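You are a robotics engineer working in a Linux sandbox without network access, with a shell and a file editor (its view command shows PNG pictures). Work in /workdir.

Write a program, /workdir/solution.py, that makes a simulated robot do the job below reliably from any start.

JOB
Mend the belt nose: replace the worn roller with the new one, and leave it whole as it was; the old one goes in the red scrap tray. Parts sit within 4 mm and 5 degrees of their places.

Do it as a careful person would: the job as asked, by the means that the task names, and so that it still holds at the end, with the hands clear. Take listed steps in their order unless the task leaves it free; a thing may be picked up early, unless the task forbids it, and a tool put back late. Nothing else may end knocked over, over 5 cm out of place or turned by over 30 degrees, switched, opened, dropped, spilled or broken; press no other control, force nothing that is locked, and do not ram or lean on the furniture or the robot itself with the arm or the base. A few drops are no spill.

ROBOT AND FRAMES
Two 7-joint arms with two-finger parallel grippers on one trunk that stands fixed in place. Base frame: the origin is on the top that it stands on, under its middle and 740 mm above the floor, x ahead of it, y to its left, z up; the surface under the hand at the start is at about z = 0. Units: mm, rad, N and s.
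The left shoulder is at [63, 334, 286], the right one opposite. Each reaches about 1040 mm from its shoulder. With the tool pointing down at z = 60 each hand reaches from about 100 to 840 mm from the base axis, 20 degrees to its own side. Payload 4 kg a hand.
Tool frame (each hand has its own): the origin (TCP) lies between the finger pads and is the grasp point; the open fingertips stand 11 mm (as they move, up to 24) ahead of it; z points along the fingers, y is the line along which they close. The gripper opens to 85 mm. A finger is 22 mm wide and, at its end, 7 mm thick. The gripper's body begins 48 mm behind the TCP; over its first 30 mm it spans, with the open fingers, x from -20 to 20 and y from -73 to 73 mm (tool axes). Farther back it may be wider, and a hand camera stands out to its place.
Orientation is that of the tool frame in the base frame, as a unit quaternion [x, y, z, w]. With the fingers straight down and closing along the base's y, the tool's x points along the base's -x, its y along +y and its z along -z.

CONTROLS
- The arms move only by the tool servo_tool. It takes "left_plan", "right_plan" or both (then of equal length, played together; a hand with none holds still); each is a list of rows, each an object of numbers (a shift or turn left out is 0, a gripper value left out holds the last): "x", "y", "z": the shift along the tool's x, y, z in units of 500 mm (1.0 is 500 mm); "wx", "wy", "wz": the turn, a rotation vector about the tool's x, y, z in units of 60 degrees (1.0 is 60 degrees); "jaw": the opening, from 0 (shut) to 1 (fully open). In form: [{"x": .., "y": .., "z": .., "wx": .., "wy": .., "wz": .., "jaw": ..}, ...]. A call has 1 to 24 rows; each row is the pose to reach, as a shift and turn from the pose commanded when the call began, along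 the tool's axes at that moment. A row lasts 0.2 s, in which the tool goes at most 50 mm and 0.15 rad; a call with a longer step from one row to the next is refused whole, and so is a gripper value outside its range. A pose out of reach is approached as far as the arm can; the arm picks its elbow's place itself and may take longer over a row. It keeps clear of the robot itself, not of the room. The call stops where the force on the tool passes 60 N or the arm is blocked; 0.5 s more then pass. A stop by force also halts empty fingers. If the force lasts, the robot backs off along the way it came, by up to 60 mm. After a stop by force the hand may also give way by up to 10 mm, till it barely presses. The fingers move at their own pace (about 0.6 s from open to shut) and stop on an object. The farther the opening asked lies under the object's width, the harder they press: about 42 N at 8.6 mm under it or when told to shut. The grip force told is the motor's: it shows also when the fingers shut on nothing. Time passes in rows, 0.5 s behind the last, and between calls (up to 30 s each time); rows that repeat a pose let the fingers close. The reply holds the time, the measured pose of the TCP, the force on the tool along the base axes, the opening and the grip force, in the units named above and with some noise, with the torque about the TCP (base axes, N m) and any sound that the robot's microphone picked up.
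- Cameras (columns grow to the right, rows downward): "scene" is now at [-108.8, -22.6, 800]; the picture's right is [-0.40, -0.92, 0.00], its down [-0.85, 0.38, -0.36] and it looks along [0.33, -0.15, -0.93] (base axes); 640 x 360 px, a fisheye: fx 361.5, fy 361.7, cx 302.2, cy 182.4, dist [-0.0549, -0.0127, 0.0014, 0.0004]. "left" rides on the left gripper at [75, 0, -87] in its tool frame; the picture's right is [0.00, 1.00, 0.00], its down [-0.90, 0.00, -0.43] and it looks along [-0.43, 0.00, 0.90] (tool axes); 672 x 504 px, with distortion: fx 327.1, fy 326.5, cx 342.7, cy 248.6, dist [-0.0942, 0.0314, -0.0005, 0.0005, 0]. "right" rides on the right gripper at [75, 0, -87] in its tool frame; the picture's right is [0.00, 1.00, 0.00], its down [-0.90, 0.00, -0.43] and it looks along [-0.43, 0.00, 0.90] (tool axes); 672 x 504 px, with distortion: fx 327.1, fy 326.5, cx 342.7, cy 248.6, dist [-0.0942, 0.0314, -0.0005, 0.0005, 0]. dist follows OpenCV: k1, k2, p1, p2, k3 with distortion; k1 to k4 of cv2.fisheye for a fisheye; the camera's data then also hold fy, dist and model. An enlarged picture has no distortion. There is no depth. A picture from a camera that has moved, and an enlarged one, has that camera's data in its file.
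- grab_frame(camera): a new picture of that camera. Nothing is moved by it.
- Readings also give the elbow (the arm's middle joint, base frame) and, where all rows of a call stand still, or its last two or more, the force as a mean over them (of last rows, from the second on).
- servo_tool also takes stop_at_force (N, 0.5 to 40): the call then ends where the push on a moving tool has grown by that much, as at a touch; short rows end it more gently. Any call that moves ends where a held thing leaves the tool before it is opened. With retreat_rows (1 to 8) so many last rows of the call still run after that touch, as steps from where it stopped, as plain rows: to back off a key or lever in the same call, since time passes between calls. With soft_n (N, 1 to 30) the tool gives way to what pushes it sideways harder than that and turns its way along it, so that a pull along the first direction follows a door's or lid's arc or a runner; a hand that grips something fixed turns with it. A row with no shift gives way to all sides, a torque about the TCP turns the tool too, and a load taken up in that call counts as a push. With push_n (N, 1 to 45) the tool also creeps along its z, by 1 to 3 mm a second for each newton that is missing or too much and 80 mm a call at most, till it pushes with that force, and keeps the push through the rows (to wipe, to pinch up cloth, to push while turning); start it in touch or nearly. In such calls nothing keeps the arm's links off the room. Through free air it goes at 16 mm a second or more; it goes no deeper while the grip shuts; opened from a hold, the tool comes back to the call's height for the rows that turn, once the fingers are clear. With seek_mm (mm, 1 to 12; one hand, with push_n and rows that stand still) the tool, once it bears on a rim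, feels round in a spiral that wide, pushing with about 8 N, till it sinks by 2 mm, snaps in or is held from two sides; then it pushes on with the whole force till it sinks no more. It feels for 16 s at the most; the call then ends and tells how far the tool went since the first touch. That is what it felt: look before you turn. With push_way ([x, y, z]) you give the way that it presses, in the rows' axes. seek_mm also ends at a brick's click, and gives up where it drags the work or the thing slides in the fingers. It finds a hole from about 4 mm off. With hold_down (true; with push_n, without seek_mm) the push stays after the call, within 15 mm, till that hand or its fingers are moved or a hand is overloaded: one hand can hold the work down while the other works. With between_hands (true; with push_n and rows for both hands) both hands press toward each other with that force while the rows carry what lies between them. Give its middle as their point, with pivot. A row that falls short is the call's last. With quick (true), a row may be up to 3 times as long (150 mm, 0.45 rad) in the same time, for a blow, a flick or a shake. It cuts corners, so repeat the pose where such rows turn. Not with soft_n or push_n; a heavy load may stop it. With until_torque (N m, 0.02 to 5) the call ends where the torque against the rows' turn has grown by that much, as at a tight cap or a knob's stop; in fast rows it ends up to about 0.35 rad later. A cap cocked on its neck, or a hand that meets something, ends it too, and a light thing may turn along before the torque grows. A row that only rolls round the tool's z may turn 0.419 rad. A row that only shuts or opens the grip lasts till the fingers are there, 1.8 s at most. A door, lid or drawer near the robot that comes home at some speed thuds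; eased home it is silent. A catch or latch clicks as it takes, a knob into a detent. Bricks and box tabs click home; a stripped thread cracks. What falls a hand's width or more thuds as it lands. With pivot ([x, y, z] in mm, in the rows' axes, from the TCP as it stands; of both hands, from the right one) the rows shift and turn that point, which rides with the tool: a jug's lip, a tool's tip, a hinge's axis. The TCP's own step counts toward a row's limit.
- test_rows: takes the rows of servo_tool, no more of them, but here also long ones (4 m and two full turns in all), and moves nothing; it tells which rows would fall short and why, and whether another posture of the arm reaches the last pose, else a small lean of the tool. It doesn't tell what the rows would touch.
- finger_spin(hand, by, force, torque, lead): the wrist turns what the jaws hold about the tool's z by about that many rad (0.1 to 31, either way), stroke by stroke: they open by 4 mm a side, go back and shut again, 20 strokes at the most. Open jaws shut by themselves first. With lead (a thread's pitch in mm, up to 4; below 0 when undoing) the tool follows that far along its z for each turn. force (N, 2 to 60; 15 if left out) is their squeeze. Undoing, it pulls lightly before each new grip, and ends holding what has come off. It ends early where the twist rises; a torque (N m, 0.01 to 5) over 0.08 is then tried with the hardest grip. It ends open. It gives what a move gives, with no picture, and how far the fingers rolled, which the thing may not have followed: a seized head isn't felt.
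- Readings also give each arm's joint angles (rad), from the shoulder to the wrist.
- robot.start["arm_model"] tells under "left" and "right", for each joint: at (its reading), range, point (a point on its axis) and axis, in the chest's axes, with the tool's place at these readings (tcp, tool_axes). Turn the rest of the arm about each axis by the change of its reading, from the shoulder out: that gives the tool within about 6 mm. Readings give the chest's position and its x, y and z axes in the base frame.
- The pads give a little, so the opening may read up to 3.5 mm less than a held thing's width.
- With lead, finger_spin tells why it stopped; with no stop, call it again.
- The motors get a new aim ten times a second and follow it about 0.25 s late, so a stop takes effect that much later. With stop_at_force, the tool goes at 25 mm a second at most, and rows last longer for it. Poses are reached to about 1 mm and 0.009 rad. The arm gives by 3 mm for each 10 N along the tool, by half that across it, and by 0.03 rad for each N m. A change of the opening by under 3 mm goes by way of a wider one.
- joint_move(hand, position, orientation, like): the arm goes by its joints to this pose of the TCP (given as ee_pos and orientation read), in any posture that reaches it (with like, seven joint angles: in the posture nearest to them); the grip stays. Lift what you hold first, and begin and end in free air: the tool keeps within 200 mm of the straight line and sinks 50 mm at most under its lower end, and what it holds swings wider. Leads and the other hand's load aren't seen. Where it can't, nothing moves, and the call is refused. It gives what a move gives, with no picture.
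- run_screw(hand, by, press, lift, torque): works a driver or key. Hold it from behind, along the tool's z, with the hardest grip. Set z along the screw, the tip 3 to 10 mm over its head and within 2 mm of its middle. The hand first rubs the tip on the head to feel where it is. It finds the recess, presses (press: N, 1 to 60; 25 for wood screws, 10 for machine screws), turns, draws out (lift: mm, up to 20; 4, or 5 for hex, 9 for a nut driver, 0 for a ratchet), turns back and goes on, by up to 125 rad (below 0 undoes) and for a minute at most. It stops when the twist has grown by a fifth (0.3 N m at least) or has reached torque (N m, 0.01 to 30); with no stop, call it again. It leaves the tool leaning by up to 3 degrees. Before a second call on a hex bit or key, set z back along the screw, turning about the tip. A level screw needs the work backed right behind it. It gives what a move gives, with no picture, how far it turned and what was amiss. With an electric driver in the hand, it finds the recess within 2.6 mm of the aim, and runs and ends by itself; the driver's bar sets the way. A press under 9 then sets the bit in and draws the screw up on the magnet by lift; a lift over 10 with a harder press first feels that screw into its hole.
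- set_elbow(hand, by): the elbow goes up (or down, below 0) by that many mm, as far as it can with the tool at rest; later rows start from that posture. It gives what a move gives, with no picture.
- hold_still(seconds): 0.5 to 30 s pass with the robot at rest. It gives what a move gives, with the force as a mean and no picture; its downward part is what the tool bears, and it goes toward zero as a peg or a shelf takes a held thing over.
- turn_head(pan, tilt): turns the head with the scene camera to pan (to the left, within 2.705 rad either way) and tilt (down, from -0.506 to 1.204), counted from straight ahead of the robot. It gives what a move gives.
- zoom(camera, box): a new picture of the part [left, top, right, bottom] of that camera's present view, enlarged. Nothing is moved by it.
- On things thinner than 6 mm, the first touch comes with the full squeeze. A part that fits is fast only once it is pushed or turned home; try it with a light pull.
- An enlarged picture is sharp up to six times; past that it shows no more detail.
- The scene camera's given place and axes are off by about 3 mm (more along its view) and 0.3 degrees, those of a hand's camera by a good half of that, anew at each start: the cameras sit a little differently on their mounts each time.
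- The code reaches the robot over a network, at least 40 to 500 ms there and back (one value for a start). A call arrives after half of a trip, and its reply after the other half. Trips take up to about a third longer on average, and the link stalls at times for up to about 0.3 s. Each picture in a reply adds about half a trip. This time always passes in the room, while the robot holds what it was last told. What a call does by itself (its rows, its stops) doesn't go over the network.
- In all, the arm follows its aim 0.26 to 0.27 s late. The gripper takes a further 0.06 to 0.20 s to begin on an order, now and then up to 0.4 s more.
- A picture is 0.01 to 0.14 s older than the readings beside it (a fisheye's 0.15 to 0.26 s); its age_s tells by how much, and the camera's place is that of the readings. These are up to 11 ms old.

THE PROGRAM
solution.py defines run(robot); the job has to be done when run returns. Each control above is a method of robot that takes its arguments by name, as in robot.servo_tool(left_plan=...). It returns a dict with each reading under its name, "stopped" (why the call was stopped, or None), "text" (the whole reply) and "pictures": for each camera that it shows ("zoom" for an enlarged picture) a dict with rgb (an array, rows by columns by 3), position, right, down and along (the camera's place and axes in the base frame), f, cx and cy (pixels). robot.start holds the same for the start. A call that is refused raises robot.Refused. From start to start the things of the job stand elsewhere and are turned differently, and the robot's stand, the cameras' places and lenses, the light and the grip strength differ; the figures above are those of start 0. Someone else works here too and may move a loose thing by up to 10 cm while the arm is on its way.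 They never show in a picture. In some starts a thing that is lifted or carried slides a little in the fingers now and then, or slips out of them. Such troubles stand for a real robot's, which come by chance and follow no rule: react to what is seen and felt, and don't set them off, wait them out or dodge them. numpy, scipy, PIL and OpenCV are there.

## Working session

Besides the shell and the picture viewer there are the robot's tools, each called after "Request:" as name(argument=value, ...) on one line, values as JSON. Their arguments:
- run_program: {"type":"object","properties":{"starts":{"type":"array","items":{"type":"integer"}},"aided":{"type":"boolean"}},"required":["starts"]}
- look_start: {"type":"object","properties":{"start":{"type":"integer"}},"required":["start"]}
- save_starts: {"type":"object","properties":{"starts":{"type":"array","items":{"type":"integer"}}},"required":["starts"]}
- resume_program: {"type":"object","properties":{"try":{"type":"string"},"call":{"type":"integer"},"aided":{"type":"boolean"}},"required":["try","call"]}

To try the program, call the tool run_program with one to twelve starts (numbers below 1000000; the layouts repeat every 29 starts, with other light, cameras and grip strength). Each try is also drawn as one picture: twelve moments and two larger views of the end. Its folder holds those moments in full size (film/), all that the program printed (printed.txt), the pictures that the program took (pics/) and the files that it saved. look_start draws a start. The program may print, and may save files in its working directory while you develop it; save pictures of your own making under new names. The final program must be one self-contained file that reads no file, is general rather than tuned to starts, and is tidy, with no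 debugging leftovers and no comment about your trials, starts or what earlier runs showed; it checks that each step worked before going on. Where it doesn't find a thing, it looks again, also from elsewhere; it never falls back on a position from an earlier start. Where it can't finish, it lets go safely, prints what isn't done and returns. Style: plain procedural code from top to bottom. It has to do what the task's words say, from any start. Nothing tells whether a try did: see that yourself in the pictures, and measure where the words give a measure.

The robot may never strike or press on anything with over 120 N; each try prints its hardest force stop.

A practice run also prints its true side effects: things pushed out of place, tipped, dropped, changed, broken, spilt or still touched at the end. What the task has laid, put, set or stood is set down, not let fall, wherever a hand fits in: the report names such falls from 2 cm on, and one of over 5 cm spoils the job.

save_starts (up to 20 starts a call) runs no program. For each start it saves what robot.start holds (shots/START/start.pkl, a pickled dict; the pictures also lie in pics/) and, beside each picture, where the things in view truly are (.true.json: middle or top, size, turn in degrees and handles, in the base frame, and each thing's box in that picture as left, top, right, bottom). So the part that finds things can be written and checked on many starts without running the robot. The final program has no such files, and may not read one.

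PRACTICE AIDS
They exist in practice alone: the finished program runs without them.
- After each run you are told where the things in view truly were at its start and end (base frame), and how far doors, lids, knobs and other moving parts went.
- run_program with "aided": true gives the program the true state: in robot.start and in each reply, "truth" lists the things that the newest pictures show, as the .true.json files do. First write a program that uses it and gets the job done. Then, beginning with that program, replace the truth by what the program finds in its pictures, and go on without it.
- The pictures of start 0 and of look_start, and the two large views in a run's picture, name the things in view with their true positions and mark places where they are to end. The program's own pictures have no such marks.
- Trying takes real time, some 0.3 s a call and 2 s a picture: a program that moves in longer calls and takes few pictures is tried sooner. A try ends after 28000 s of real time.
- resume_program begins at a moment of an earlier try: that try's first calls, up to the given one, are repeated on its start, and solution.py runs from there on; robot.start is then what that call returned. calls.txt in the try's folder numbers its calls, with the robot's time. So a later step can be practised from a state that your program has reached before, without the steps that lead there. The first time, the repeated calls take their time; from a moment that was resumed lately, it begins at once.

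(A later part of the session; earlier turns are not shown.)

```bash
cd /workdir && sed -n 420,920p solution.py
```

```text
                ahead = goal[:3, 3] - tool()[:3, 3]
                job.bumps.append((shift(*tool()[:3, 3] + 150 * ahead / np.linalg.norm(ahead)), 0, 125))
            feel_to(shift(z=40) @ tool(), 10)
    raise Blocked("there is no clear way for the hand")


# ---------------------------------------------------------------- pictures

def ramp(values, low, high):
    return np.clip((values - low) / (high - low), 0, 1)


def develop(camera, picture):
    """A picture with its camera's pose, freed of its colour cast and split into layers."""
    rgb = picture["rgb"].astype(np.float32) + 1
    if "dist" in picture:
        lit = rgb[(rgb.min(axis=2) > 30) & (rgb.max(axis=2) < 250)]
        tints = lit / lit.mean(axis=1, keepdims=True)
        job.cast[camera] = np.median(tints[np.ptp(tints, axis=1) < 0.25], axis=0)
    red, green, blue = cv2.split(rgb / job.cast[camera])
    light = (red + green + blue) / 3 + 10
    hue, vivid = (green - blue) / np.maximum(red - blue, 1), (red - blue) / (red + 20)
    table = np.median(light[(light < np.percentile(light, 85) / 2 + 20) & (np.abs(vivid) < 0.2)])
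    layers = {"light": light / 100,
              "bare": ramp(light / table, 1.75, 1.35) * ramp(np.abs(vivid), 0.3, 0.2),
              "white": ramp(light / table, 1.5, 1.9) * ramp(np.abs(vivid), 0.2, 0.12),
              "warm": (red - green) / 50 * ramp(hue, 0.06, 0.13),
              "yellow": (np.minimum(green, red) - blue) / 15,
              "red": ramp(vivid, 0.3, 0.5) * ramp(hue, 0.2, 0.12),
              "orange": ramp(vivid, 0.15, 0.35) * ramp(hue, 0.12, 0.2) * ramp(hue, 0.62, 0.5),
              "hollow": ramp(vivid, 0.08, 0.2) * ramp(light / table, 0.7, 0.5),
              "tan": ramp(vivid, 0.08, 0.16) * ramp(hue, 0.5, 0.6) * ramp(light / table, 0.7, 1.0)}
    pose = shift(*picture["position"])
    pose[:3, :3] = np.column_stack([picture[axis] for axis in ("right", "down", "along")])
    return SimpleNamespace(camera=camera, pose=pose, lens=picture, layers=layers, table=table, robot=robot_balls())


def eye(view):
    """The camera's pose, set right by what is known of how it sits on its mount."""
    return view.pose @ job.mounts[view.camera]


def pixels(view, points):
    """Where points, given in the camera's frame, fall in its picture."""
    lens = view.lens
    flat = points[..., :2] / np.maximum(points[..., 2:], 1)
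    radius = np.linalg.norm(flat, axis=-1, keepdims=True) + 1e-9
    if lens.get("model") == "fisheye":
        angle = np.arctan(radius)
        flat = flat * angle / radius * np.polyval([*lens["dist"][::-1], 1], angle ** 2)
    elif "dist" in lens:
        k1, k2, p1, p2, k3 = lens["dist"]
        square = np.minimum(radius, 1.5) ** 2
        flat = flat * (np.polyval([k3, k2, k1, 1], square) + 2 * flat @ [[p2], [p1]]) + square * [p2, p1]
    return flat * [lens["f"], lens.get("fy", lens["f"])] + [lens["cx"], lens["cy"]]


def project(view, points):
    return pixels(view, apply(np.linalg.inv(eye(view)), points))


def look(camera):
    """A new picture of a camera's whole view."""
    job.views[camera] = develop(camera, note(job.robot.grab_frame(camera=camera))["pictures"][camera])
    return job.views[camera]


def close_up(camera, points):
    """An enlarged picture of the place of these points, or None if the camera doesn't face it."""
    view = SimpleNamespace(**vars(job.views[camera]))
    if camera != "scene":
        view.pose = tool(camera) @ job.seats[camera]
    spots, size = project(view, points), np.array(view.layers["light"].shape[::-1])
    half = max(np.ptp(spots, axis=0).max() / 2 * 1.3 + 8, 54)
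    middle = (spots.min(axis=0) + spots.max(axis=0)) / 2
    low, high = np.maximum(middle - half, 0), np.minimum(middle + half, size)
    if (high - low < half).any():
        return None
    box = [int(side) for side in (*low, *high)]
    return develop(camera, note(job.robot.zoom(camera=camera, box=box))["pictures"]["zoom"])


def sample(view, layer, places):
    return cv2.remap(view.layers[layer], places.astype(np.float32), None, cv2.INTER_LINEAR,
                     borderMode=cv2.BORDER_REPLICATE)


def blotted(view, names):
    """A copy of a picture in which these things, as far as they are known, are painted over."""
    layers = {key: layer.copy() for key, layer in view.layers.items()}
    for name in set(names) & set(job.places):
        hull = cv2.convexHull(np.int32(project(view, apply(job.places[name], SHAPES[name].corners)).round()))
        for key, layer in layers.items():
            cv2.fillConvexPoly(layer, hull, {"light": float(view.table) / 100, "bare": 0.5}.get(key, 0))
    return SimpleNamespace(**{**vars(view), "layers": layers})


def scan(view, score, centre, reach, least, period):
    """The few poses on the table that score best, and not under the least.

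    The score is made from patch(layer, z, x0, x1, y0, y1): a layer's mean over a level
    rectangle in the frame of the thing sought.
    """
    def patch(layer, z, x0, x1, y0, y1):
        if (layer, z) not in level:
            level[layer, z] = sample(view, layer, project(view, grid + z * UP))
        if (layer, z) not in turned:
            turned[layer, z] = cv2.warpAffine(level[layer, z], spin, grid.shape[:2], borderMode=cv2.BORDER_REPLICATE)
        means = cv2.blur(turned[layer, z], [2 * int(side / cell / 2) + 1 for side in (x1 - x0, y1 - y0)])
        return np.roll(means, (-round((y0 + y1) / cell / 2), -round((x0 + x1) / cell / 2)), (0, 1))

    cell = 4.0
    middle = int((reach + 170) / cell)
    steps = cell * np.arange(-middle, middle + 1)
    offsets = np.stack([*np.meshgrid(steps, steps), np.zeros((len(steps),) * 2)], axis=-1)
    grid, beyond = offsets + [*centre, 0], np.linalg.norm(offsets, axis=-1) > reach
    level, peaks = {}, []
    for yaw in np.arange(0, period, np.radians(4)):
        turned, spin = {}, cv2.getRotationMatrix2D((middle, middle), np.degrees(yaw), 1)
        scores = np.where(beyond, -np.inf, score(patch))
        for peak in np.argwhere((scores > least) & (scores == cv2.dilate(scores, np.ones((15, 15))))):
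            peaks.append((scores[tuple(peak)], placed(*centre, 0, yaw) @ shift(*offsets[tuple(peak)])))
    poses = []
    for _, pose in sorted(peaks, key=lambda peak: -peak[0]):
        if len(poses) < 3 and all(np.linalg.norm(pose[:3, 3] - other[:3, 3]) > 50 for other in poses):
            poses.append(pose)
    return poses


# ---------------------------------------------------------------- what things look like from above

def contrast(pairs):
    """How much lighter the first of each pair is, on the whole and at the least."""
    steps = np.array([(inside - outside) / (inside + outside) for inside, outside in pairs])
    return steps.mean(axis=0) + steps.min(axis=0)


def like_nose(patch):
    clips = [patch("orange", 72, x - 9, x + 9, -18, 18) for x in (-POST_X, POST_X)]
    return clips[0] * clips[1] * patch("tan", AXLE_Z, -90, 90, -12, 12)


def like_tray(patch):
    (x, y), z = TRAY, TRAY_RIM
    return 2 * patch("red", z, -x, x, -y, y) - patch("red", z, -x - 12, x + 12, -y - 12, y + 12) \
        - patch("bare", z, -x, x, -y, y)


def like_new_roller(patch):
    z = (RADIUS + CRADLE_Z) / 2
    thirds = {x: patch("light", z, x - 39, x + 39, -12, 12) for x in (-78, 0, 78)}
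    pairs = [(inside, patch("light", z, x - 39, x + 39, y, y)) for x, inside in thirds.items() for y in (-24, 24)]
    pairs += [(patch("light", z, x - 6, x + 6, -12, 12), patch("light", z, 1.2 * x - 9, 1.2 * x + 9, -15, 15))
              for x in (-108, 108)]
    return contrast(pairs) - patch("tan", z, -BODY, BODY, -12, 12)


def like_worn_roller(patch):
    z = (RADIUS + AXLE_Z) / 2
    return patch("tan", z, -BODY, BODY, -16, 16) - np.maximum(*(patch("tan", z, -BODY, BODY, y, y) for y in (-28, 28)))


def like_clip(patch):
    return 2 * patch("orange", CAP[3], -24, 24, -10, 10) - patch("orange", CAP[3], -36, 36, -24, 24) - 0.4


def like_cradle(patch):
    (x, y), z = CRADLE, 6
    rims = [patch("bare", z, -x, x, s * (y + 6), s * (y + 6)) + patch("bare", z, s * (x + 6), s * (x + 6), -y, y)
            - patch("bare", z, -x, x, s * (y - 6), s * (y - 6)) - patch("bare", z, s * (x - 6), s * (x - 6), -y, y)
            for s in (-1, 1)]
    return sum(rims) / 4 - patch("bare", z, -x, x, -y, y) / 2


def like_leaflet(patch):
    width, depth, height = LEAFLET
    foot = depth * (1 - 20 / height)
    pairs = [(patch("light", 20, x - 70, x + 70, foot, foot), patch("light", 0, x - 70, x + 70, depth + 4, depth + 20))
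             for x in (-140, 0, 140)]
    pairs += [(patch("light", 20, x - 9, x + 9, foot, foot), patch("light", 20, 1.12 * x - 9, 1.12 * x + 9, foot, foot))
              for x in (12 - width, width - 12)]
    printed = patch("orange", 80, -width, width, depth * 0.7 - 30, depth * 0.7 + 30)
    return contrast(pairs) * ramp(printed, 0, 0.01)


# ---------------------------------------------------------------- fitting outlines

def block(x, y, foot, top, rounding=0.0):
    """Points on a box with rounded edges."""
    corners = np.array(list(product((rounding - x, x - rounding), (rounding - y, y - rounding),
                                    (foot + rounding, top - rounding))))
    ways = np.array([way for way in product((-1, 0, 1), repeat=3) if any(way)])
    return (corners[:, None] + rounding * ways / np.linalg.norm(ways, axis=1)[:, None]).reshape(-1, 3)


def ring(x, radius):
    angles = np.radians(np.arange(0, 360, 7.5))
    return np.column_stack([np.full(len(angles), x), radius * np.cos(angles), radius * np.sin(angles)])


def shape_of(parts, edges=None, needed=None, colours=(), core=None, creases=()):
    """A shape is made of convex parts and of loops along which its surface bends sharply.

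    Its edges show in one layer of a picture, and they have to bear out its x, y and z by
    the shares needed; the points of its core are filled in other layers.
    """
    return SimpleNamespace(parts=parts, edges=edges, needed=needed, colours=colours, core=core,
                           creases=list(creases), corners=np.vstack(parts),
                           faces=[np.unique(ConvexHull(part).equations.round(4), axis=0) for part in parts])


DRUM = np.vstack([ring(x * (BODY - 1.5), RADIUS - 0.2) for x in np.linspace(-1, 1, 9)]
                 + [ring(x * BODY, RADIUS - 1.5) for x in (-1, 1)])
DRUM_CORE = np.array([(x, y, 0) for x in np.linspace(6 - BODY, BODY - 6, 30) for y in (-9, 9)])
SHAPES = {
    "nose": shape_of([block(*NOSE, 0, 20)]),
    "cradle": shape_of([block(*CRADLE, 0, 6)]),
    "leaflet": shape_of([np.vstack([block(*LEAFLET[:2], 0, 1), block(LEAFLET[0], 1, 0, LEAFLET[2])])]),
    "tray": shape_of([block(*TRAY, TRAY_FLOOR, TRAY_RIM, 4)], "red", (0.2, 0.35, 0), ["red"],
                     np.array([(x, y, TRAY_RIM - 8) for x in np.linspace(-150, 150, 20) for y in (-38, 38)])),
    WORN: shape_of([DRUM], "yellow", (0, 0.6, 0.55), ["tan"], DRUM_CORE),
    NEW: shape_of([DRUM] + [np.vstack([ring(x * TIP, BEARING), ring(x * (TIP - 8), BEARING)]) for x in (-1, 1)],
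                  "light", (0.5, 0.65, 0.5), ["white"], DRUM_CORE,
                  [ring(x * at, radius) for x in (-1, 1)
                   for at, radius in ((BODY - 0.6, RADIUS - 0.6), (TIP - 8, BEARING), (TIP, BEARING))]),
    **dict.fromkeys(CLIPS, shape_of([np.vstack([block(*CAP[:3], 4), block(*CAP, 1)]), block(*TAB[:2], 10, TAB[3], 3)],
                                    "warm", (0.5, 0.6, 0.6), ["orange", "hollow"],
                                    np.vstack([block(19, 5, 5, 10), block(10, 2, 18, 28)])))}


def in_sight(view, rays):
    """Which points (in the camera's frame) lie in the picture and not behind the robot."""
    spots, balls = pixels(view, rays), carried(np.linalg.inv(eye(view)), view.robot)
    nearest = np.clip(rays @ balls[:, :3].T / (rays ** 2).sum(axis=1)[:, None], 0, 1)[..., None] * rays[:, None]
    return ((spots > 6).all(axis=1) & (spots < np.array(view.layers["light"].shape[::-1]) - 6).all(axis=1)
            & (np.linalg.norm(nearest - balls[:, :3], axis=-1) > balls[:, 3]).all(axis=1))


def outline(view, shape, pose):
    """Points on a shape's edges in a picture, with their pixels and outward directions.

    The pose is in the camera's frame. What the shape itself or the robot hides is left out.
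    """
    def flat(points):
        seen = apply(pose, points)
        return np.float32(seen[:, :2] / seen[:, 2:] * view.lens["f"])

    loops = [part[apply(pose, part)[:, 2] > 25] for part in shape.parts + shape.creases]
    points, ahead = np.zeros((2, 0, 3))
    for loop in (loop[cv2.convexHull(flat(loop), returnPoints=False)[:, 0]] for loop in loops if len(loop) > 3):
        loop = np.vstack([loop, loop[:1]])
        run = np.append(0, np.cumsum(np.linalg.norm(np.diff(flat(loop), axis=0), axis=1)))
        marks = np.arange(0, run[-1] - 1, min(6, run[-1] / 50))
        points, ahead = (np.vstack([old, np.column_stack([np.interp(marks + lead, run, axis) for axis in loop.T])])
                         for old, lead in ((points, 0), (ahead, 1)))
    rays = apply(pose, points)
    spots = pixels(view, rays)
    outward = (pixels(view, apply(pose, ahead)) - spots) @ [[0, -1], [1, 0]]
    shown = in_sight(view, rays)
    for faces in shape.faces:
        rate = (np.linalg.inv(pose)[:3, 3] - points) @ faces[:, :3].T + 1e-9
        crossing = -(points @ faces[:, :3].T + faces[:, 3] + 0.4) / rate
        shown &= np.where(rate < 0, crossing, 0).max(axis=1, initial=0) > np.where(rate > 0, crossing, 1).min(axis=1)
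    return points[shown], spots[shown], (outward / np.linalg.norm(outward, axis=1)[:, None])[shown]


def edges_across(view, layer, spots, outward, offsets):
    """For each outline point, how well an edge stands out (0 to 1) at each offset in pixels."""
    values = sample(view, layer, spots[:, None] + outward[:, None] * offsets[:, None])
    drop = -gaussian_filter1d(values, 2, axis=1, order=1) * 2
    if layer == "light":
        drop, faint = np.maximum(drop, -drop), 0.02
    else:
        drop, faint = np.maximum(drop, 0), 0.05
    return drop / (faint + maximum_filter1d(drop, 13, axis=1))


def moved(values):
    """A pose from three shifts (mm) and three turns (degrees)."""
    return shift(*values[:3]) @ turn(*np.radians(values[3:]))


def measure(views, shape, guess, frame, spread):
    """The pose that lays a shape's outline best on the edges in the pictures.

    It is sought within three spreads (three shifts and three turns, in the frame given) of
    the guess. With it comes, for each of the six, the share of the outline that bears it out.
    """
    def nudged(pose, values):
        return frame @ moved(values) @ np.linalg.inv(frame) @ pose

    loose = np.diag(spread)[np.flatnonzero(spread)]
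    best, offsets = np.zeros(len(loose)), np.arange(-120, 120.1, 0.5)
    for reach in (3.0, 1.0, 0.3):
        edges, slopes = np.zeros((0, len(offsets))), np.zeros((0, 6))
        for view in views:
            seen, pose = np.linalg.inv(eye(view)), nudged(guess, best @ loose)
            points, spots, outward = outline(view, shape, seen @ pose)
            if len(points):
                edges = np.vstack([edges, edges_across(view, shape.edges, spots, outward, offsets)])
                slopes = np.vstack([slopes, np.column_stack(
                    [((project(view, apply(nudged(pose, nudge), points)) - spots) * outward).sum(axis=1) * 100
                     for nudge in np.eye(6) / 100])])
        if len(edges) < 12:
            return guess, np.zeros(6)

        def met(table, steps):
            places = np.clip((slopes @ loose.T @ steps - offsets[0]) * 2, 0, len(offsets) - 1.001)
            whole, rows = places.astype(int), np.arange(len(table))[:, None]
            return table[rows, whole] + (places - whole) * (table[rows, whole + 1] - table[rows, whole])

        def misfit(steps):
            return ((best[:, None] + steps) ** 2).sum(axis=0) - met(table, steps).sum(axis=0)

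        table = edges + gaussian_filter1d(edges, 0.4 * reach * np.linalg.norm(slopes @ loose.T, axis=1).mean(), axis=1)
        step = differential_evolution(misfit, [(-reach, reach)] * len(loose), popsize=25, maxiter=60, tol=1e-3, seed=0,
                                      polish=False, x0=0 * best, vectorized=True, updating="deferred").x
        for axis in np.eye(len(loose)):
            values = np.append(np.linspace(-reach, reach, 121), step @ axis)
            trials = (step * (1 - axis))[:, None] + np.outer(axis, values)
            step = trials[:, np.argmin(misfit(trials))]
        best = best + step
    found = met(maximum_filter1d(edges, 7, axis=1), step[:, None]) > 0.55
    return nudged(guess, best @ loose), (found * np.abs(slopes)).sum(axis=0) / (np.abs(slopes).sum(axis=0) + 5)


def filled(views, shape, pose):
    """The share of a shape's visible core that has its colour; a mere sliver in sight counts for little."""
    values = []
    for view in views:
        rays = apply(np.linalg.inv(eye(view)) @ pose, shape.core)
        shades = sum(sample(view, layer, pixels(view, rays)[None])[0] for layer in shape.colours)
        values += list(shades[in_sight(view, rays)])
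    return np.sum(np.array(values) > 0.2) / max(len(values), max(shape.needed) * len(shape.core))


def recognise(views, name, *trials):
    """A thing's exact pose, or None if the pictures don't show it.

    Each trial is a list of guesses and their spread; a later trial has to fit clearly better.
    """
    def fit(guess, spread):
        frame = tool() if name == job.held else placed(*guess[:3, 3], yaw_of(guess))
        pose, support = measure(views, shape, guess, frame, spread)
        fill = filled(views, shape, pose)
        return SimpleNamespace(pose=pose, support=support[:3], fill=fill,
                               merit=support[:3][needed > 0].mean() + fill / 4)

    views, shape = [view for view in views if view], SHAPES[name]
    pose, to_beat = None, 0
    for guesses, spread in trials:
        needed = np.sign(spread[:3]) * shape.needed
        best = max((fit(guess, spread) for guess in guesses), key=lambda one: one.merit)
        if name == NEW and spread[0]:
            # The drum's end and the bearing's two faces are easily taken for one another.
            best = max((fit(best.pose @ shift(x), np.multiply(spread, (0.25, 1, 0.6, 1, 0.6, 1)))
                        for x in (0, -8, 8, -16, 16)), key=lambda one: one.merit)
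        if (best.support >= needed).all() and best.fill > 0.6 and best.merit > to_beat:
            pose, to_beat = best.pose, best.merit + 0.06
        if to_beat > 1.12:
            break
    return pose


def covered(poses, origin, points):
    """For a clip in each pose: which of the rays from an origin through these points meet it."""
    start = np.einsum("ni,nij->nj", origin - poses[:, :3, 3], poses[:, :3, :3])[:, None]
    way, met = (points - origin) @ poses[:, :3, :3] + 1e-9, False
    for x, y, foot, top in (CAP, TAB):
        ends = (np.array([(-x, -y, foot), (x, y, top)])[:, None, None] - start) / way
        met = met | (ends.min(axis=0).max(axis=-1) < ends.max(axis=0).min(axis=-1))
    return met


def tumbles(views, guess):
    """The few poses of a clip, lying any way near a guess, that best cover its colour in the pictures."""
    def score(poses):
        poses = poses @ shift(z=-CAP[3])
        lowest = (poses[:, 2, :3] @ SHAPES[CLIPS[0]].corners.T).min(axis=1) + poses[:, 2, 3]
        up = np.column_stack([np.abs(poses[:, 2, :2]), poses[:, 2, 2]])
        unsteady = np.linalg.norm(up[:, None] - STEADY, axis=2).min(axis=1)
        return (sum(covered(poses, origin, points) @ votes for origin, points, votes in rays)
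                - np.minimum(np.abs(lowest), 8) / 200 - np.minimum(unsteady, 0.25) / 5)

    rough, random, sights, rays = apply(guess, CAP[3] * UP), np.random.default_rng(0), [], []
    for view in views:
        count, _, sizes, middles = cv2.connectedComponentsWithStats(np.uint8(view.layers["orange"] > 0.5))
        if count > 1 and sizes[1:, 4].max() > 500:
            sights.append((view, middles[1 + np.argmax(sizes[1:, 4])]))
    if not sights:
        return [guess]
    middles = [least_squares(lambda point: np.concatenate(
        [(point - rough) * [0.1, 0.1, hold]] + [project(view, point) - spot for view, spot in sights]), rough).x
        for hold in (20, 0.1)]
    for view, _ in sights:
        points = middles[1] + np.array(list(product(np.arange(-42, 43, 2.4), repeat=2))) @ eye(view)[:3, :2].T
        orange, hollow, bare = (sample(view, layer, project(view, points)[None])[0]
                                for layer in ("orange", "hollow", "bare"))
        votes = orange + (1 - orange) * (0.3 * hollow - (1 - hollow) * (0.3 + 0.7 * bare))
        votes *= in_sight(view, apply(np.linalg.inv(eye(view)), points))
        rays.append((eye(view)[:3, 3], points, votes / 250))
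    poses = np.array([shift(*middle) @ turn(z=yaw) @ turn(y=pitch) @ turn(x=roll)
                      for middle in middles for yaw in np.radians(np.arange(0, 360, 15))
                      for pitch in np.radians([0, -30, 30, -65, 65]) for roll in np.radians([0, 50, 101, 140, 180])])
    for count, size in ((24, 5), (16, 4), (12, 3), (8, 2), (6, 1.5), (6, 1)):
        kept = []
        for pose in poses[np.argsort(-score(poses))]:
            if len(kept) < count and all(np.abs(pose[:3, 2] - other[:3, 2]).max() > size / 20 for other in kept):
                kept.append(pose)
        poses = np.array(kept + [pose @ moved(random.normal(size=6) * size * [0.5, 0.5, 0.5, 1.5, 1.5, 1.5])
                                 for pose in kept for _ in range(25)])
    return [pose @ shift(z=-CAP[3]) for pose in kept[:4]]


def settled(pose):
    """The nearest pose in which a clip stands or lies squarely."""
    rest = max((rest for rest, _ in rests(CLIPS[0])), key=lambda rest: rest[2, :3] @ pose[2, :3])
    rest = turn(z=yaw_of(pose) - yaw_of(rest)) @ rest
    x, y, z = apply(pose, CAP[3] * UP) - apply(rest, CAP[3] * UP)
    return shift(x, y, max(z, 0)) @ rest


def calibrate(sightings):
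    """Place the nose, and the cameras on their mounts, so that all sightings of the seated clips agree."""
    def unpack(values):
        return (first @ moved([*values[:2] * 10, 0, 0, 0, values[2] * 3]),
                {"scene": moved(values[3:9] * [3, 3, 5, 0.3, 0.3, 0.3]),
                 job.hand: moved(values[9:] * [1.7, 1.7, 2.8, 0.17, 0.17, 0.17])})

    def misfit(values):
        nose, mounts = unpack(values)
        return np.concatenate([values] + [
            (pixels(view, apply(np.linalg.inv(view.pose @ mounts[view.camera]) @ nose @ POSTS[name], corners))
             - pixels(view, apply(seen, corners))).ravel() / 3 for view, name, seen in sightings])

    first, corners = job.places["nose"], SHAPES[CLIPS[0]].corners[::17]
    job.places["nose"], mounts = unpack(least_squares(misfit, np.zeros(15), loss="soft_l1").x)
    job.mounts.update(mounts)


# ---------------------------------------------------------------- choosing grips and spots

def family(width, gape, grips, extra=0.0, final=False):
    """Grips (the tool's pose in the part's frame) on one width, and what each is worth avoiding.

    Only a final grip may take a part to its goal; the others serve to get it out of a corner.
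    """
    poses, costs = (np.array(column) for column in zip(*grips))
    return SimpleNamespace(width=width, gape=gape, grips=poses, extra=costs + extra, final=final,
                           balls=np.vstack([hand_balls(gape), hand_balls(width)[hand_balls(width)[:, 2] > 10]]))


def drum_grips(places):
    """Grips across a roller, at these places along it."""
    return [(shift(x) @ FINGERS_DOWN @ turn(y=lean) @ shift(z=-depth),
             (lean / 0.6) ** 2 + (depth / 8) ** 2 + abs(x) / 5)
            for lean in np.radians(np.arange(-36, 37, 4)) for depth in (3, 7, 11, 15, 18) for x in places]


def tab_grips(yaw, width, depths):
    """Grips on a clip's tab, with the fingertips just clear of its cap."""
    return [(turn(z=yaw + flip) @ shift(depth * np.sin(lean), 0, TAB[2] + 2 + 11 * abs(np.sin(lean)))
             @ FINGERS_DOWN @ turn(y=lean) @ shift(z=-fingertip(width)), abs(lean) + (5 - depth) / 8)
            for lean in np.radians(np.arange(-88, 89, 4)) for depth in depths for flip in (0, np.pi)]


def body_grips(middle, width):
    """Grips from all sides on a clip's whole width along the y of a frame in its middle."""
    return [(middle @ flip @ turn(y=lean) @ shift(z=depth - fingertip(width)), (5 - depth) / 5)
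            for lean in np.radians(np.arange(0, 360, 6)) for depth in (-3, 1, 5) for flip in (np.eye(4), HALF_TURN)]


def holds(name):
    """The families of grips on a part, the usual one first."""
    if name in ROLLERS:
        return [family(2 * RADIUS, 48, drum_grips((0, -20, 20)), final=True),
                family(2 * RADIUS, 43, drum_grips((0, -20, 20)), 2, final=True),
                family(2 * RADIUS, 43, drum_grips((-70, -45, 45, 70)))]
    return [family(2 * TAB[1], 36, tab_grips(0, 2 * TAB[1], [5]), final=True),
            family(2 * TAB[1], 23, tab_grips(0, 2 * TAB[1], [5]), 2, final=True),
            family(2 * TAB[0], 42, tab_grips(np.pi / 2, 2 * TAB[0], (5, 0, -5))),
            family(2 * CAP[0], 61, body_grips(placed(0, 0, CAP[3] / 2, np.pi / 2), 2 * CAP[0]), 1),
            family(2 * CAP[1], 33, body_grips(shift(z=CAP[3] / 2), 2 * CAP[1]), 1),
            family(TAB[3], 46, body_grips(shift(z=TAB[3] / 2) @ turn(x=np.pi / 2), TAB[3]), 2)]


def likenesses(name):
    """Turns that leave a part looking the same, and what each is worth avoiding."""
    if name in CLIPS:
        return [np.eye(4), HALF_TURN], [0, 3]
    return zip(*[(flip @ turn(x=roll), (roll / 0.5) ** 2)
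                 for roll in np.radians(np.arange(-28, 29, 4)) for flip in (np.eye(4), HALF_TURN)])


def rests(name):
    """The ways to set a part down on the table, and what each is worth avoiding."""
    if name in ROLLERS:
        return [(shift(z=RADIUS), 0)]
    return [(shift(), 0), (ON_ITS_SIDE, 9), (ON_ITS_SIDE @ HALF_TURN, 9), (ON_ITS_HEAD, 22)]
```

```bash
cd /workdir && sed -n 920,1480p solution.py
```

```text
def reaches(name, pose, grips, balls):
    """For each grip and likeness: the part's pose, the cost of holding it there, the wrist's roll."""
    turns, extra = (np.array(column) for column in likenesses(name))
    tools = (pose @ turns @ np.array(grips)[:, None]).reshape(-1, 4, 4)
    cost, roll = strain_at_grip(tools, balls, name), posture(tools)[3][2]
    return pose @ turns, cost.reshape(len(grips), -1) + extra, roll.reshape(len(grips), -1)


def in_the_open(tools, balls):
    """The cost of these poses of the tool over a bare table."""
    lowest = (tools[:, 2, :3] @ balls[:, :3].T + tools[:, 2, 3:] - balls[:, 3]).min(axis=1)
    return over(2 - lowest, 1) + (np.arccos(np.clip(-tools[:, 2, 2], -1, 1)) / 0.8) ** 4


def resting(ways, kind):
    """For each grip of a family, the cost of setting the part down in the best of these ways."""
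    return np.min([in_the_open(rest @ kind.grips, kind.balls) + extra for rest, extra in ways], axis=0)


def plan_grip(name, goal):
    """The best hold on a part, for taking it straight to its goal or else for setting it down somewhere better."""
    options = []
    for kind in holds(name):
        poses, here, roll = reaches(name, job.places[name], kind.grips, kind.balls)
        here = here + kind.extra[:, None] + (roll / 6) ** 2
        onward = {False: 6 + resting(rests(name), kind)[:, None]}
        if kind.final:
            _, there, end_roll = reaches(name, goal, kind.grips, kind.balls)
            onward[True] = (there[:, None] + ((roll[:, :, None] - end_roll[:, None]) / 2.5) ** 2).min(axis=2)
        for direct, cost in onward.items():
            grip, likeness = np.unravel_index(np.argmin(here + cost), here.shape)
            options.append(SimpleNamespace(cost=(here + cost).min(), direct=direct, kind=kind,
                                           pose=poses[likeness], grip=kind.grips[grip]))
    best = min(options, key=lambda option: option.cost)
    if best.cost > 120:
        raise GiveUp(f"the hand can't get at the {name}")
    return best


def plan_release(goal):
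    """The goal of the held part, turned the way that suits the grip."""
    poses, cost, roll = reaches(job.held, goal, [job.grip], job.kind.balls)
    return poses[np.argmin(cost + ((roll - posture(tool()[None])[3][2]) / 2.5) ** 2)]


def next_grip(rest, goal):
    """The grip that will take the held part on from a rest: to its goal, or else into a better rest."""
    kinds, options = holds(job.held), []
    better = [(other, extra) for other, extra in rests(job.held) if other[2, 2] > rest[2, 2] + 0.1]
    for kind in kinds if better else kinds[:1]:
        onward = (resting(better, kind) if better
                  else reaches(job.held, goal, kind.grips, kind.balls)[1].min(axis=1))
        cost = kind.extra + onward + in_the_open(rest @ kind.grips, kind.balls)
        options.append((cost.min(), kind.grips[np.argmin(cost)], kind.balls))
    return min(options, key=lambda option: option[0])[1:]


def bare_spots(taken):
    """Level poses for the held part on the bare table, away from the spots taken, and their costs.

    A good spot is near and roomy, and lies ahead of the arm on its own side of the trunk.
    """
    here, yaws = part()[:2, 3], np.radians(np.arange(0, 360, 20))
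    grid = np.stack(np.meshgrid(*(at + np.arange(-600, 601, 10) for at in here), [0]), axis=-1)[:, :, 0]
    bare = sample(job.survey, "bare", project(job.survey, grid)) > 0.5
    room = np.min([distance_to(solid, grid + 10 * UP) for solid in solids() + [(t, 0, 40) for t in taken]], axis=0)
    tight = over(65 - room, 12) + 100 * (cv2.distanceTransform(np.uint8(bare), cv2.DIST_L2, 3) < 4)
    along = np.linspace(-BODY, BODY, 7) / 10 if job.held in ROLLERS else [0]
    cost = np.array([[np.roll(tight, (-round(k * np.sin(yaw)), -round(k * np.cos(yaw))), (0, 1)) for k in along]
                     for yaw in yaws]).max(axis=1) + np.linalg.norm(grid[..., :2] - here, axis=-1) / 100
    cost += over(job.shoulder[0] - grid[..., 0], 60) + over(60 - grid[..., 1] * np.sign(job.shoulder[1]), 30)
    grid, cost = grid[14:-14:2, 14:-14:2], cost[:, 14:-14:2, 14:-14:2]
    best = np.unravel_index(np.argsort(cost, axis=None)[:12000], cost.shape)
    return np.array([placed(*grid[row, column], yaws[k]) for k, row, column in zip(*best)]), cost[best]


def parking(goal, taken):
    """A pose in which to set the held part down, so that it can be taken on from there to its goal."""
    spots, away = bare_spots(taken)
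    options = [(80, None)]
    for rest, extra in rests(job.held):
        if extra + in_the_open((rest @ job.grip)[None], job.kind.balls)[0] > min(total for total, _ in options):
            continue
        poses, (grip, balls) = spots @ rest, next_grip(rest, goal)
        twist = posture(poses @ job.grip)[3][2] - posture(tool()[None])[3][2]
        cost = extra + away + (twist / 1.5) ** 2
        likely = np.argsort(cost + stretch(poses @ job.grip) + 2 * stretch(poses @ grip))[:3000]
        poses, cost = poses[likely], cost[likely]
        cost += strain_at_grip(poses @ job.grip, job.kind.balls) + 2 * strain_at_grip(poses @ grip, balls)
        for _ in range(4):
            if cost.min() >= min(total for total, _ in options):
                break
            pose = poses[np.argmin(cost)]
            trip, _ = route(shift(z=45) @ pose @ job.grip, moving_balls(), patience=0)
            options.append((cost.min() + 10 * np.log1p(trip / 10), pose))
            cost[np.linalg.norm(poses[:, :3, 3] - pose[:3, 3], axis=1) < 80] = np.inf
    spot = min(options, key=lambda option: option[0])[1]
    if spot is None:
        raise GiveUp(f"there is no room to set the {job.held} down")
    return spot


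# ---------------------------------------------------------------- finding things

# For each thing: how it looks from above, the least score, the height of its frame and what could be taken for it.
SIGNS = {"nose": (like_nose, 0.42, 0, ()),
         "leaflet": (like_leaflet, 0.42, 0, ()),
         "tray": (like_tray, 0.42, 0, ()),
         "cradle": (like_cradle, 0.55, 0, ("nose", "tray", "leaflet", NEW)),
         WORN: (like_worn_roller, 0.35, RADIUS + 6, ("leaflet",)),
         NEW: (like_new_roller, 0.22, RADIUS + 6, ("leaflet",)),
         CLIPS[0]: (like_clip, 0.35, 0, ("leaflet", CLIPS[1])),
         CLIPS[1]: (like_clip, 0.35, 0, ("leaflet", CLIPS[0]))}
HEIGHTS = {"tray": [0], **dict.fromkeys(ROLLERS, (RADIUS, 24, CRADLE_Z, AXLE_Z)), **dict.fromkeys(CLIPS, (0, CLIP_Z))}

# How far a thing may be from where it is thought to be, in mm and degrees.
AT_REST = {"tray": (8, 5, 0, 0, 0, 2), **dict.fromkeys(ROLLERS, (5, 3, 1, 0, 0.2, 1.5)),
           **dict.fromkeys(CLIPS, (3, 3, 2, 0, 0, 4))}
ASKEW = {"tray": (12, 9, 0, 0, 0, 4), **dict.fromkeys(ROLLERS, (8, 5, 8, 0, 4, 3)),
         **dict.fromkeys(CLIPS, (2, 2, 2, 5, 4, 4))}
IN_SEAT, ON_SEAT = (0, 1, 1, 0, 0.2, 0.2), (0, 1.5, 4, 0, 1.5, 0.5)
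IN_HAND, FAR_IN_HAND = (3, 0.5, 3.5, 0.3, 3, 0.3), (8, 0.5, 8, 0.3, 8, 0.3)   # along the tool's axes


def spot(view, name, around=(200, 0), reach=700):
    """The rough poses that a thing may have in a picture, the likeliest first."""
    like, least, height, decoys = SIGNS[name]
    poses = scan(blotted(view, decoys), like, around, reach, least, np.pi * (2 if name == "leaflet" else 1))
    return [pose @ shift(z=height) for pose in poses]


def pictures(name, poses):
    """New pictures, from the head and from the hand, of a thing that has one of these poses."""
    corners = np.vstack([apply(pose, SHAPES[name].corners) for pose in poses])
    views = [close_up("scene", corners), close_up(job.hand, corners) if name in CLIPS else look(job.hand)]
    views = [view for view in views if view]
    for view in views:
        if job.held not in (None, name):
            view.robot = np.vstack([view.robot, carried(tool(), moving_balls())])
    return views


def identify(name, guesses):
    """A thing's exact pose near the guesses, however it lies, or None."""
    views, square = pictures(name, guesses), guesses
    if name in CLIPS:
        views = [blotted(view, SIGNS[name][3]) for view in views]
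        guesses = tumbles(views, guesses[0])
        square = square + [settled(guess) for guess in guesses]
    return recognise(views, name, (square, AT_REST[name]), (guesses, ASKEW[name]))


def lookouts(point, distance):
    """Clear poses, well turned apart, in which the hand's camera faces a point."""
    poses = np.array([placed(*point, yaw) @ turn(y=lean) @ FINGERS_DOWN @ shift(z=-distance)
                      for yaw in np.radians(np.arange(0, 360, 15)) for lean in (0, -0.25, 0.25, -0.5, 0.5)])
    roll = posture(poses)[3][2]
    cost = strain(poses, moving_balls()) + 5 * (1 + poses[:, 2, 2]) + (roll / 4) ** 2
    chosen = []
    for k in np.argsort(cost):
        if cost[k] < 4 and all(abs(roll[k] - roll[other]) > 1.4 for other in chosen):
            chosen.append(k)
    return poses[sorted(chosen, key=lambda k: roll[k])]


def views_round(point):
    """Pairs of pictures of the table round a point, with the arm in a new place for each."""
    for pose in [*lookouts([*point, 0], 240), *lookouts(job.places["nose"][:3, 3], 300), job.home]:
        with suppress(Blocked):
            travel(pose)
            yield [look(job.hand), look("scene")]


def at_heights(view, pose, heights):
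    """A pose found in a picture, slid along its line of sight to each of these heights."""
    ray = eye(view)[:3, 3] - pose[:3, 3]
    return [shift(*ray * (height - pose[2, 3]) / ray[2]) @ pose for height in heights]


def find(name, last, first=()):
    """Look for a thing, in given pictures first and then round its last pose and elsewhere, and note its place."""
    job.places.pop(name, None)
    for views in chain([first], views_round(last[:2, 3])):
        for view in views:
            around, reach = (last, 400) if view.camera == "scene" else (tool(), 300)
            for rough in spot(view, name, around[:2, 3], reach):
                pose = identify(name, at_heights(view, rough, HEIGHTS[name]))
                if pose is not None:
                    job.places[name] = min(pose, pose @ HALF_TURN, key=lambda way: gap(way, last)[1])
                    return
    raise GiveUp(f"the {name} can't be found")


def check_place(name):
    """See whether a thing is still where it was, and find it if it isn't. True if it was."""
    last = job.places[name]
    level = placed(*last[:3, 3], yaw_of(last))
    square = [settled(last)] if name in CLIPS else [level, *at_heights(job.survey, level, HEIGHTS[name])]
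    trials = [(square, AT_REST[name]), ([last], ASKEW[name])]
    if name in ROLLERS and np.linalg.norm(last[:3, 3] - seat()[:3, 3]) < 5:
        trials = [([last], IN_SEAT), ([last], ON_SEAT)]
    pose = recognise(pictures(name, square), name, *trials)
    if pose is None:
        find(name, last)
    else:
        job.places[name] = pose
    return pose is not None


def find_nose():
    """Find the nose with the head's camera, its x pointing away from the arm that will work on it."""
    for pan in (0.0, -0.6, 0.6):
        note(job.robot.turn_head(pan=pan, tilt=1.2))
        job.survey = look("scene")
        for nose in spot(job.survey, "nose"):
            job.places["nose"] = nose
            choose_arm()
            if np.dot(nose[:2, 0], nose[:2, 3] - job.shoulder[:2]) < 0:
                job.places["nose"] = nose @ HALF_TURN
            return
    raise GiveUp("the belt nose can't be found")


def sight_clip(camera, name, sightings):
    """Add a sighting of a seated clip and bring the nose and the cameras in line with it."""
    view = close_up(camera, apply(post(name), SHAPES[name].corners))
    pose = recognise([view], name, ([post(name)], (5, 5, 2, 0, 0, 2)))
    if pose is not None:
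        sightings.append((view, name, np.linalg.inv(eye(view)) @ pose))
        calibrate(sightings)
    job.places.update({WORN: seat(), **{clip: post(clip) for clip in CLIPS}})


def survey():
    """Find all the things; then gauge the nose from close by, with the hand turned several ways."""
    find_nose()
    sightings = []
    for name in CLIPS:
        sight_clip("scene", name, sightings)
    for leaflet in spot(job.survey, "leaflet")[:1]:
        job.places["leaflet"] = leaflet
    for name in ("tray", NEW):
        find(name, seat(), [job.survey])
    under = placed(*job.places[NEW][:2, 3], 0, yaw_of(job.places[NEW]))
    job.places["cradle"] = [*spot(job.survey, "cradle", under[:2, 3], 250), under][0]
    rough = job.places["nose"]
    for name in reversed(CLIPS):
        for pose in lookouts(post(name)[:3, 3] + 17 * UP, 75):
            with suppress(Blocked):
                travel(pose, holds(name)[0].gape)
                sight_clip(job.hand, name, sightings)
        if not any(view.camera == job.hand and seen == name for view, seen, _ in sightings):
            raise GiveUp(f"the {name} can't be seen on its post")
    for name in {"leaflet", "tray", "cradle", NEW} & set(job.places):
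        job.places[name] = job.places["nose"] @ np.linalg.inv(rough) @ job.places[name]


# ---------------------------------------------------------------- handling parts

def post(name):
    return job.places["nose"] @ POSTS[name]


def seat():
    return job.places["nose"] @ shift(z=AXLE_Z)


def part():
    """The pose of the held part."""
    return tool() @ np.linalg.inv(job.grip)


def try_grip(name, hold):
    """Close the fingers on a part and lift it out. True if it came along."""
    job.kind, target = hold.kind, hold.pose @ hold.grip
    if not at(target @ DRAWN_BACK, 5) or abs(opening() - job.kind.gape) > 3:
        travel(target @ DRAWN_BACK, job.kind.gape)
    if not feel_to(target, 5):
        move(target)
    if at(target, 6):
        set_jaw(0)
        if holding():
            job.held, job.grip = name, slid(hold.grip, hold.pose)
            rise = 20 if name in CLIPS and hold.pose[2, 3] > CLIP_Z - 5 else 45
            if not feel_to(shift(z=rise) @ tool(), 25, 6) or tool()[2, 3] > target[2, 3] + 15:
                return True
            feel_to(target, 6)
    release()
    return False


def fetch(name, goal):
    """Pick a part up, after a last look from close by. True if this grip can take it to its goal."""
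    job.balks = []
    for _ in range(8):
        hold = plan_grip(name, goal)
        with suppress(Blocked):
            travel(hold.pose @ hold.grip @ DRAWN_BACK, hold.kind.gape)
            if not check_place(name) and gap(job.places[name], hold.pose)[0] > 4:
                continue
            hold = plan_grip(name, goal)
            if try_grip(name, hold):
                job.balks = []
                return hold.direct
        job.balks.append(hold.pose @ hold.grip)
    raise GiveUp(f"the {name} can't be picked up")


def release():
    """Open the fingers and draw back."""
    job.held = None
    set_jaw(job.kind.gape)
    move(tool() @ DRAWN_BACK)


def slid(grip, pose):
    """A grip changed to suit a pose of the part, as far as it can slide and turn between the pads."""
    old, new = np.linalg.inv(grip), np.linalg.inv(tool()) @ pose
    x, _, z = new[:3, 3] - old[:3, 3]
    angle = Rotation.from_matrix(new[:3, :3] @ old[:3, :3].T).as_rotvec()[1]
    return grip @ shift(*old[:3, 3]) @ turn(y=-angle) @ shift(*-old[:3, 3] - [x, 0, z])


def check_grip():
    """See how the held part lies in the fingers. True if the pictures show it."""
    guesses = [tool() @ turn(y=angle) @ np.linalg.inv(job.grip) for angle in (0, -0.1, 0.1)]
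    pose = recognise(pictures(job.held, guesses), job.held, (guesses, IN_HAND), (guesses, FAR_IN_HAND))
    if pose is not None:
        job.grip = slid(job.grip, pose)
    return pose is not None


def bring(goal, above):
    """Carry the held part over its goal and check the grip. Returns the goal as the part will lie."""
    goal = plan_release(goal)
    travel(shift(z=above) @ goal @ job.grip)
    check_grip()
    return goal


def lower(goal, start, force, step=4.0):
    """Let the held part straight down on its goal till it bears. Returns how far above it stays."""
    feel_to(shift(z=start) @ goal @ job.grip, 6, 8)
    feel_to(shift(z=-7) @ goal @ job.grip, force, step)
    return part()[2, 3] - goal[2, 3]


def transfer(name, goal, put=None):
    """Take a part and put it at its goal, or just set it aside.

    If the grip doesn't suit the goal, the part is set down somewhere better first;
    if it is lost on the way or doesn't end at its goal, it is picked up again.
    """
    taken = []
    for _ in range(8):
        try:
            with suppress(Blocked):
                if fetch(name, goal()) and put and put(name):
                    return
            if job.held:
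                set_aside(name, goal(), taken)
                if not put:
                    return
        except Lost:
            last = part()
            release()
            find(name, last)
    raise GiveUp(f"the {name} can't be put in its place")


def leave(name, goal):
    """Let go of a part. Returns where it then lies, in the frame of its goal."""
    job.places[name] = goal
    release()
    check_place(name)
    return np.linalg.inv(goal) @ job.places[name]


def set_aside(name, goal, taken):
    """Set the held part down on the table, in a spot that it hasn't had before."""
    for _ in range(3):
        taken.append(parking(goal, taken))
        with suppress(Blocked):
            place = bring(taken[-1], 45)
            if lower(place, 12, 3, 3) < 8:
                break
            move(shift(z=30) @ tool())
    else:
        raise GiveUp(f"there is no room to set the {name} down")
    leave(name, place)


def tray_bed():
    return job.places["tray"] @ shift(z=TRAY_FLOOR + RADIUS)


def scrap_roller(name):
    """Lay the held roller in the tray. True if it is seen to lie inside."""
    for _ in range(4):
        bring(tray_bed(), 55)
        if not check_place("tray"):
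            continue
        if lower(plan_release(tray_bed()), 35, 6) < 12:
            leave(name, tray_bed())
            check_place("tray")
            ends = apply(np.linalg.inv(tray_bed()) @ job.places[name], [(-BODY, 0, 0), (BODY, 0, 0)])
            return (np.abs(ends) < (TRAY[0] - 10, TRAY[1] - 12, 12)).all()
        move(shift(z=30) @ tool())
    return False


def seat_roller(name):
    """Lower the held roller into the nose. True if it is seen to lie in its seat.

    An end that catches on its post is pushed up in the fingers; it drops in when the roller is slid downhill.
    """
    goal = bring(seat(), 55)
    level, height = job.grip, lower(goal, 40, 10, 3)
    for _ in range(2):
        if height > 3 and check_grip():
            downhill = -np.sign(part()[2, 0]) * part()[:3, 0] * [1, 1, 0]
            goal, job.grip = shift(*3.5 * downhill) @ goal, level
            height = lower(goal, height + 1, 10, 3)
    if height > 3:
        move(shift(z=45) @ tool())
        check_grip()
        return False
    return (np.abs(leave(name, seat())[:3, 3]) < 5).all()


def snap_clip(name):
    """Press the held clip onto its post, feeling round if it doesn't snap. True if it is seen to sit there."""
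    for _ in range(3):
        goal = bring(post(name), 25)
        job.sounds.clear()
        height = lower(goal, 13, 16, 2)
        if not heard("snap"):
            play([tool()], push_n=28, seek_mm=4, push_way=(-UP @ tool()[:3, :3]).tolist())
            height = part()[2, 3] - goal[2, 3]
        if heard("snap") or height < 1.5:
            offset = leave(name, post(name))[:3, 3]
            return np.linalg.norm(offset) < (5 if heard("snap") else 2)
        move(shift(z=20) @ tool())
    return False


def let_go():
    """Set down what is held, where it came from if the way there is clear."""
    with suppress(GiveUp, Lost, job.robot.Refused):
        bring(job.places[job.held], 45)
    with suppress(Lost, job.robot.Refused):
        feel_to(shift(z=-tool()[2, 3]) @ tool(), 6)
    release()


# ---------------------------------------------------------------- the job

def begin(robot):
    job.robot, job.reading, job.sounds = robot, robot.start, []
    job.hand = job.held = None
    job.places, job.cast, job.balks, job.bumps = {}, {}, [], []
    read_build()
    job.mounts = {camera: np.eye(4) for camera in robot.start["pictures"]}
    job.views = {camera: develop(camera, picture) for camera, picture in robot.start["pictures"].items()}
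    job.seats = {hand: np.linalg.inv(tool(hand)) @ job.views[hand].pose for hand in job.shoulders}


def run(robot):
    begin(robot)
    to_do = ["take the clips off", "put the worn roller in the tray", "fit the new roller", "put the clips back on"]
    try:
        survey()
        for name in CLIPS:
            transfer(name, partial(post, name))
        to_do.pop(0)
        transfer(WORN, tray_bed, scrap_roller)
        to_do.pop(0)
        transfer(NEW, seat, seat_roller)
        to_do.pop(0)
        for name in reversed(CLIPS):
            transfer(name, partial(post, name), snap_clip)
        to_do.pop(0)
    except (GiveUp, robot.Refused) as reason:
        print(f"Stopped: {reason}. Not done: {'; '.join(to_do)}.")
        if job.held:
            let_go()
    if job.hand:
        with suppress(GiveUp, robot.Refused):
            travel(job.home)
    if not to_do:
        print("The belt nose is mended and the worn roller is in the scrap tray.")
```

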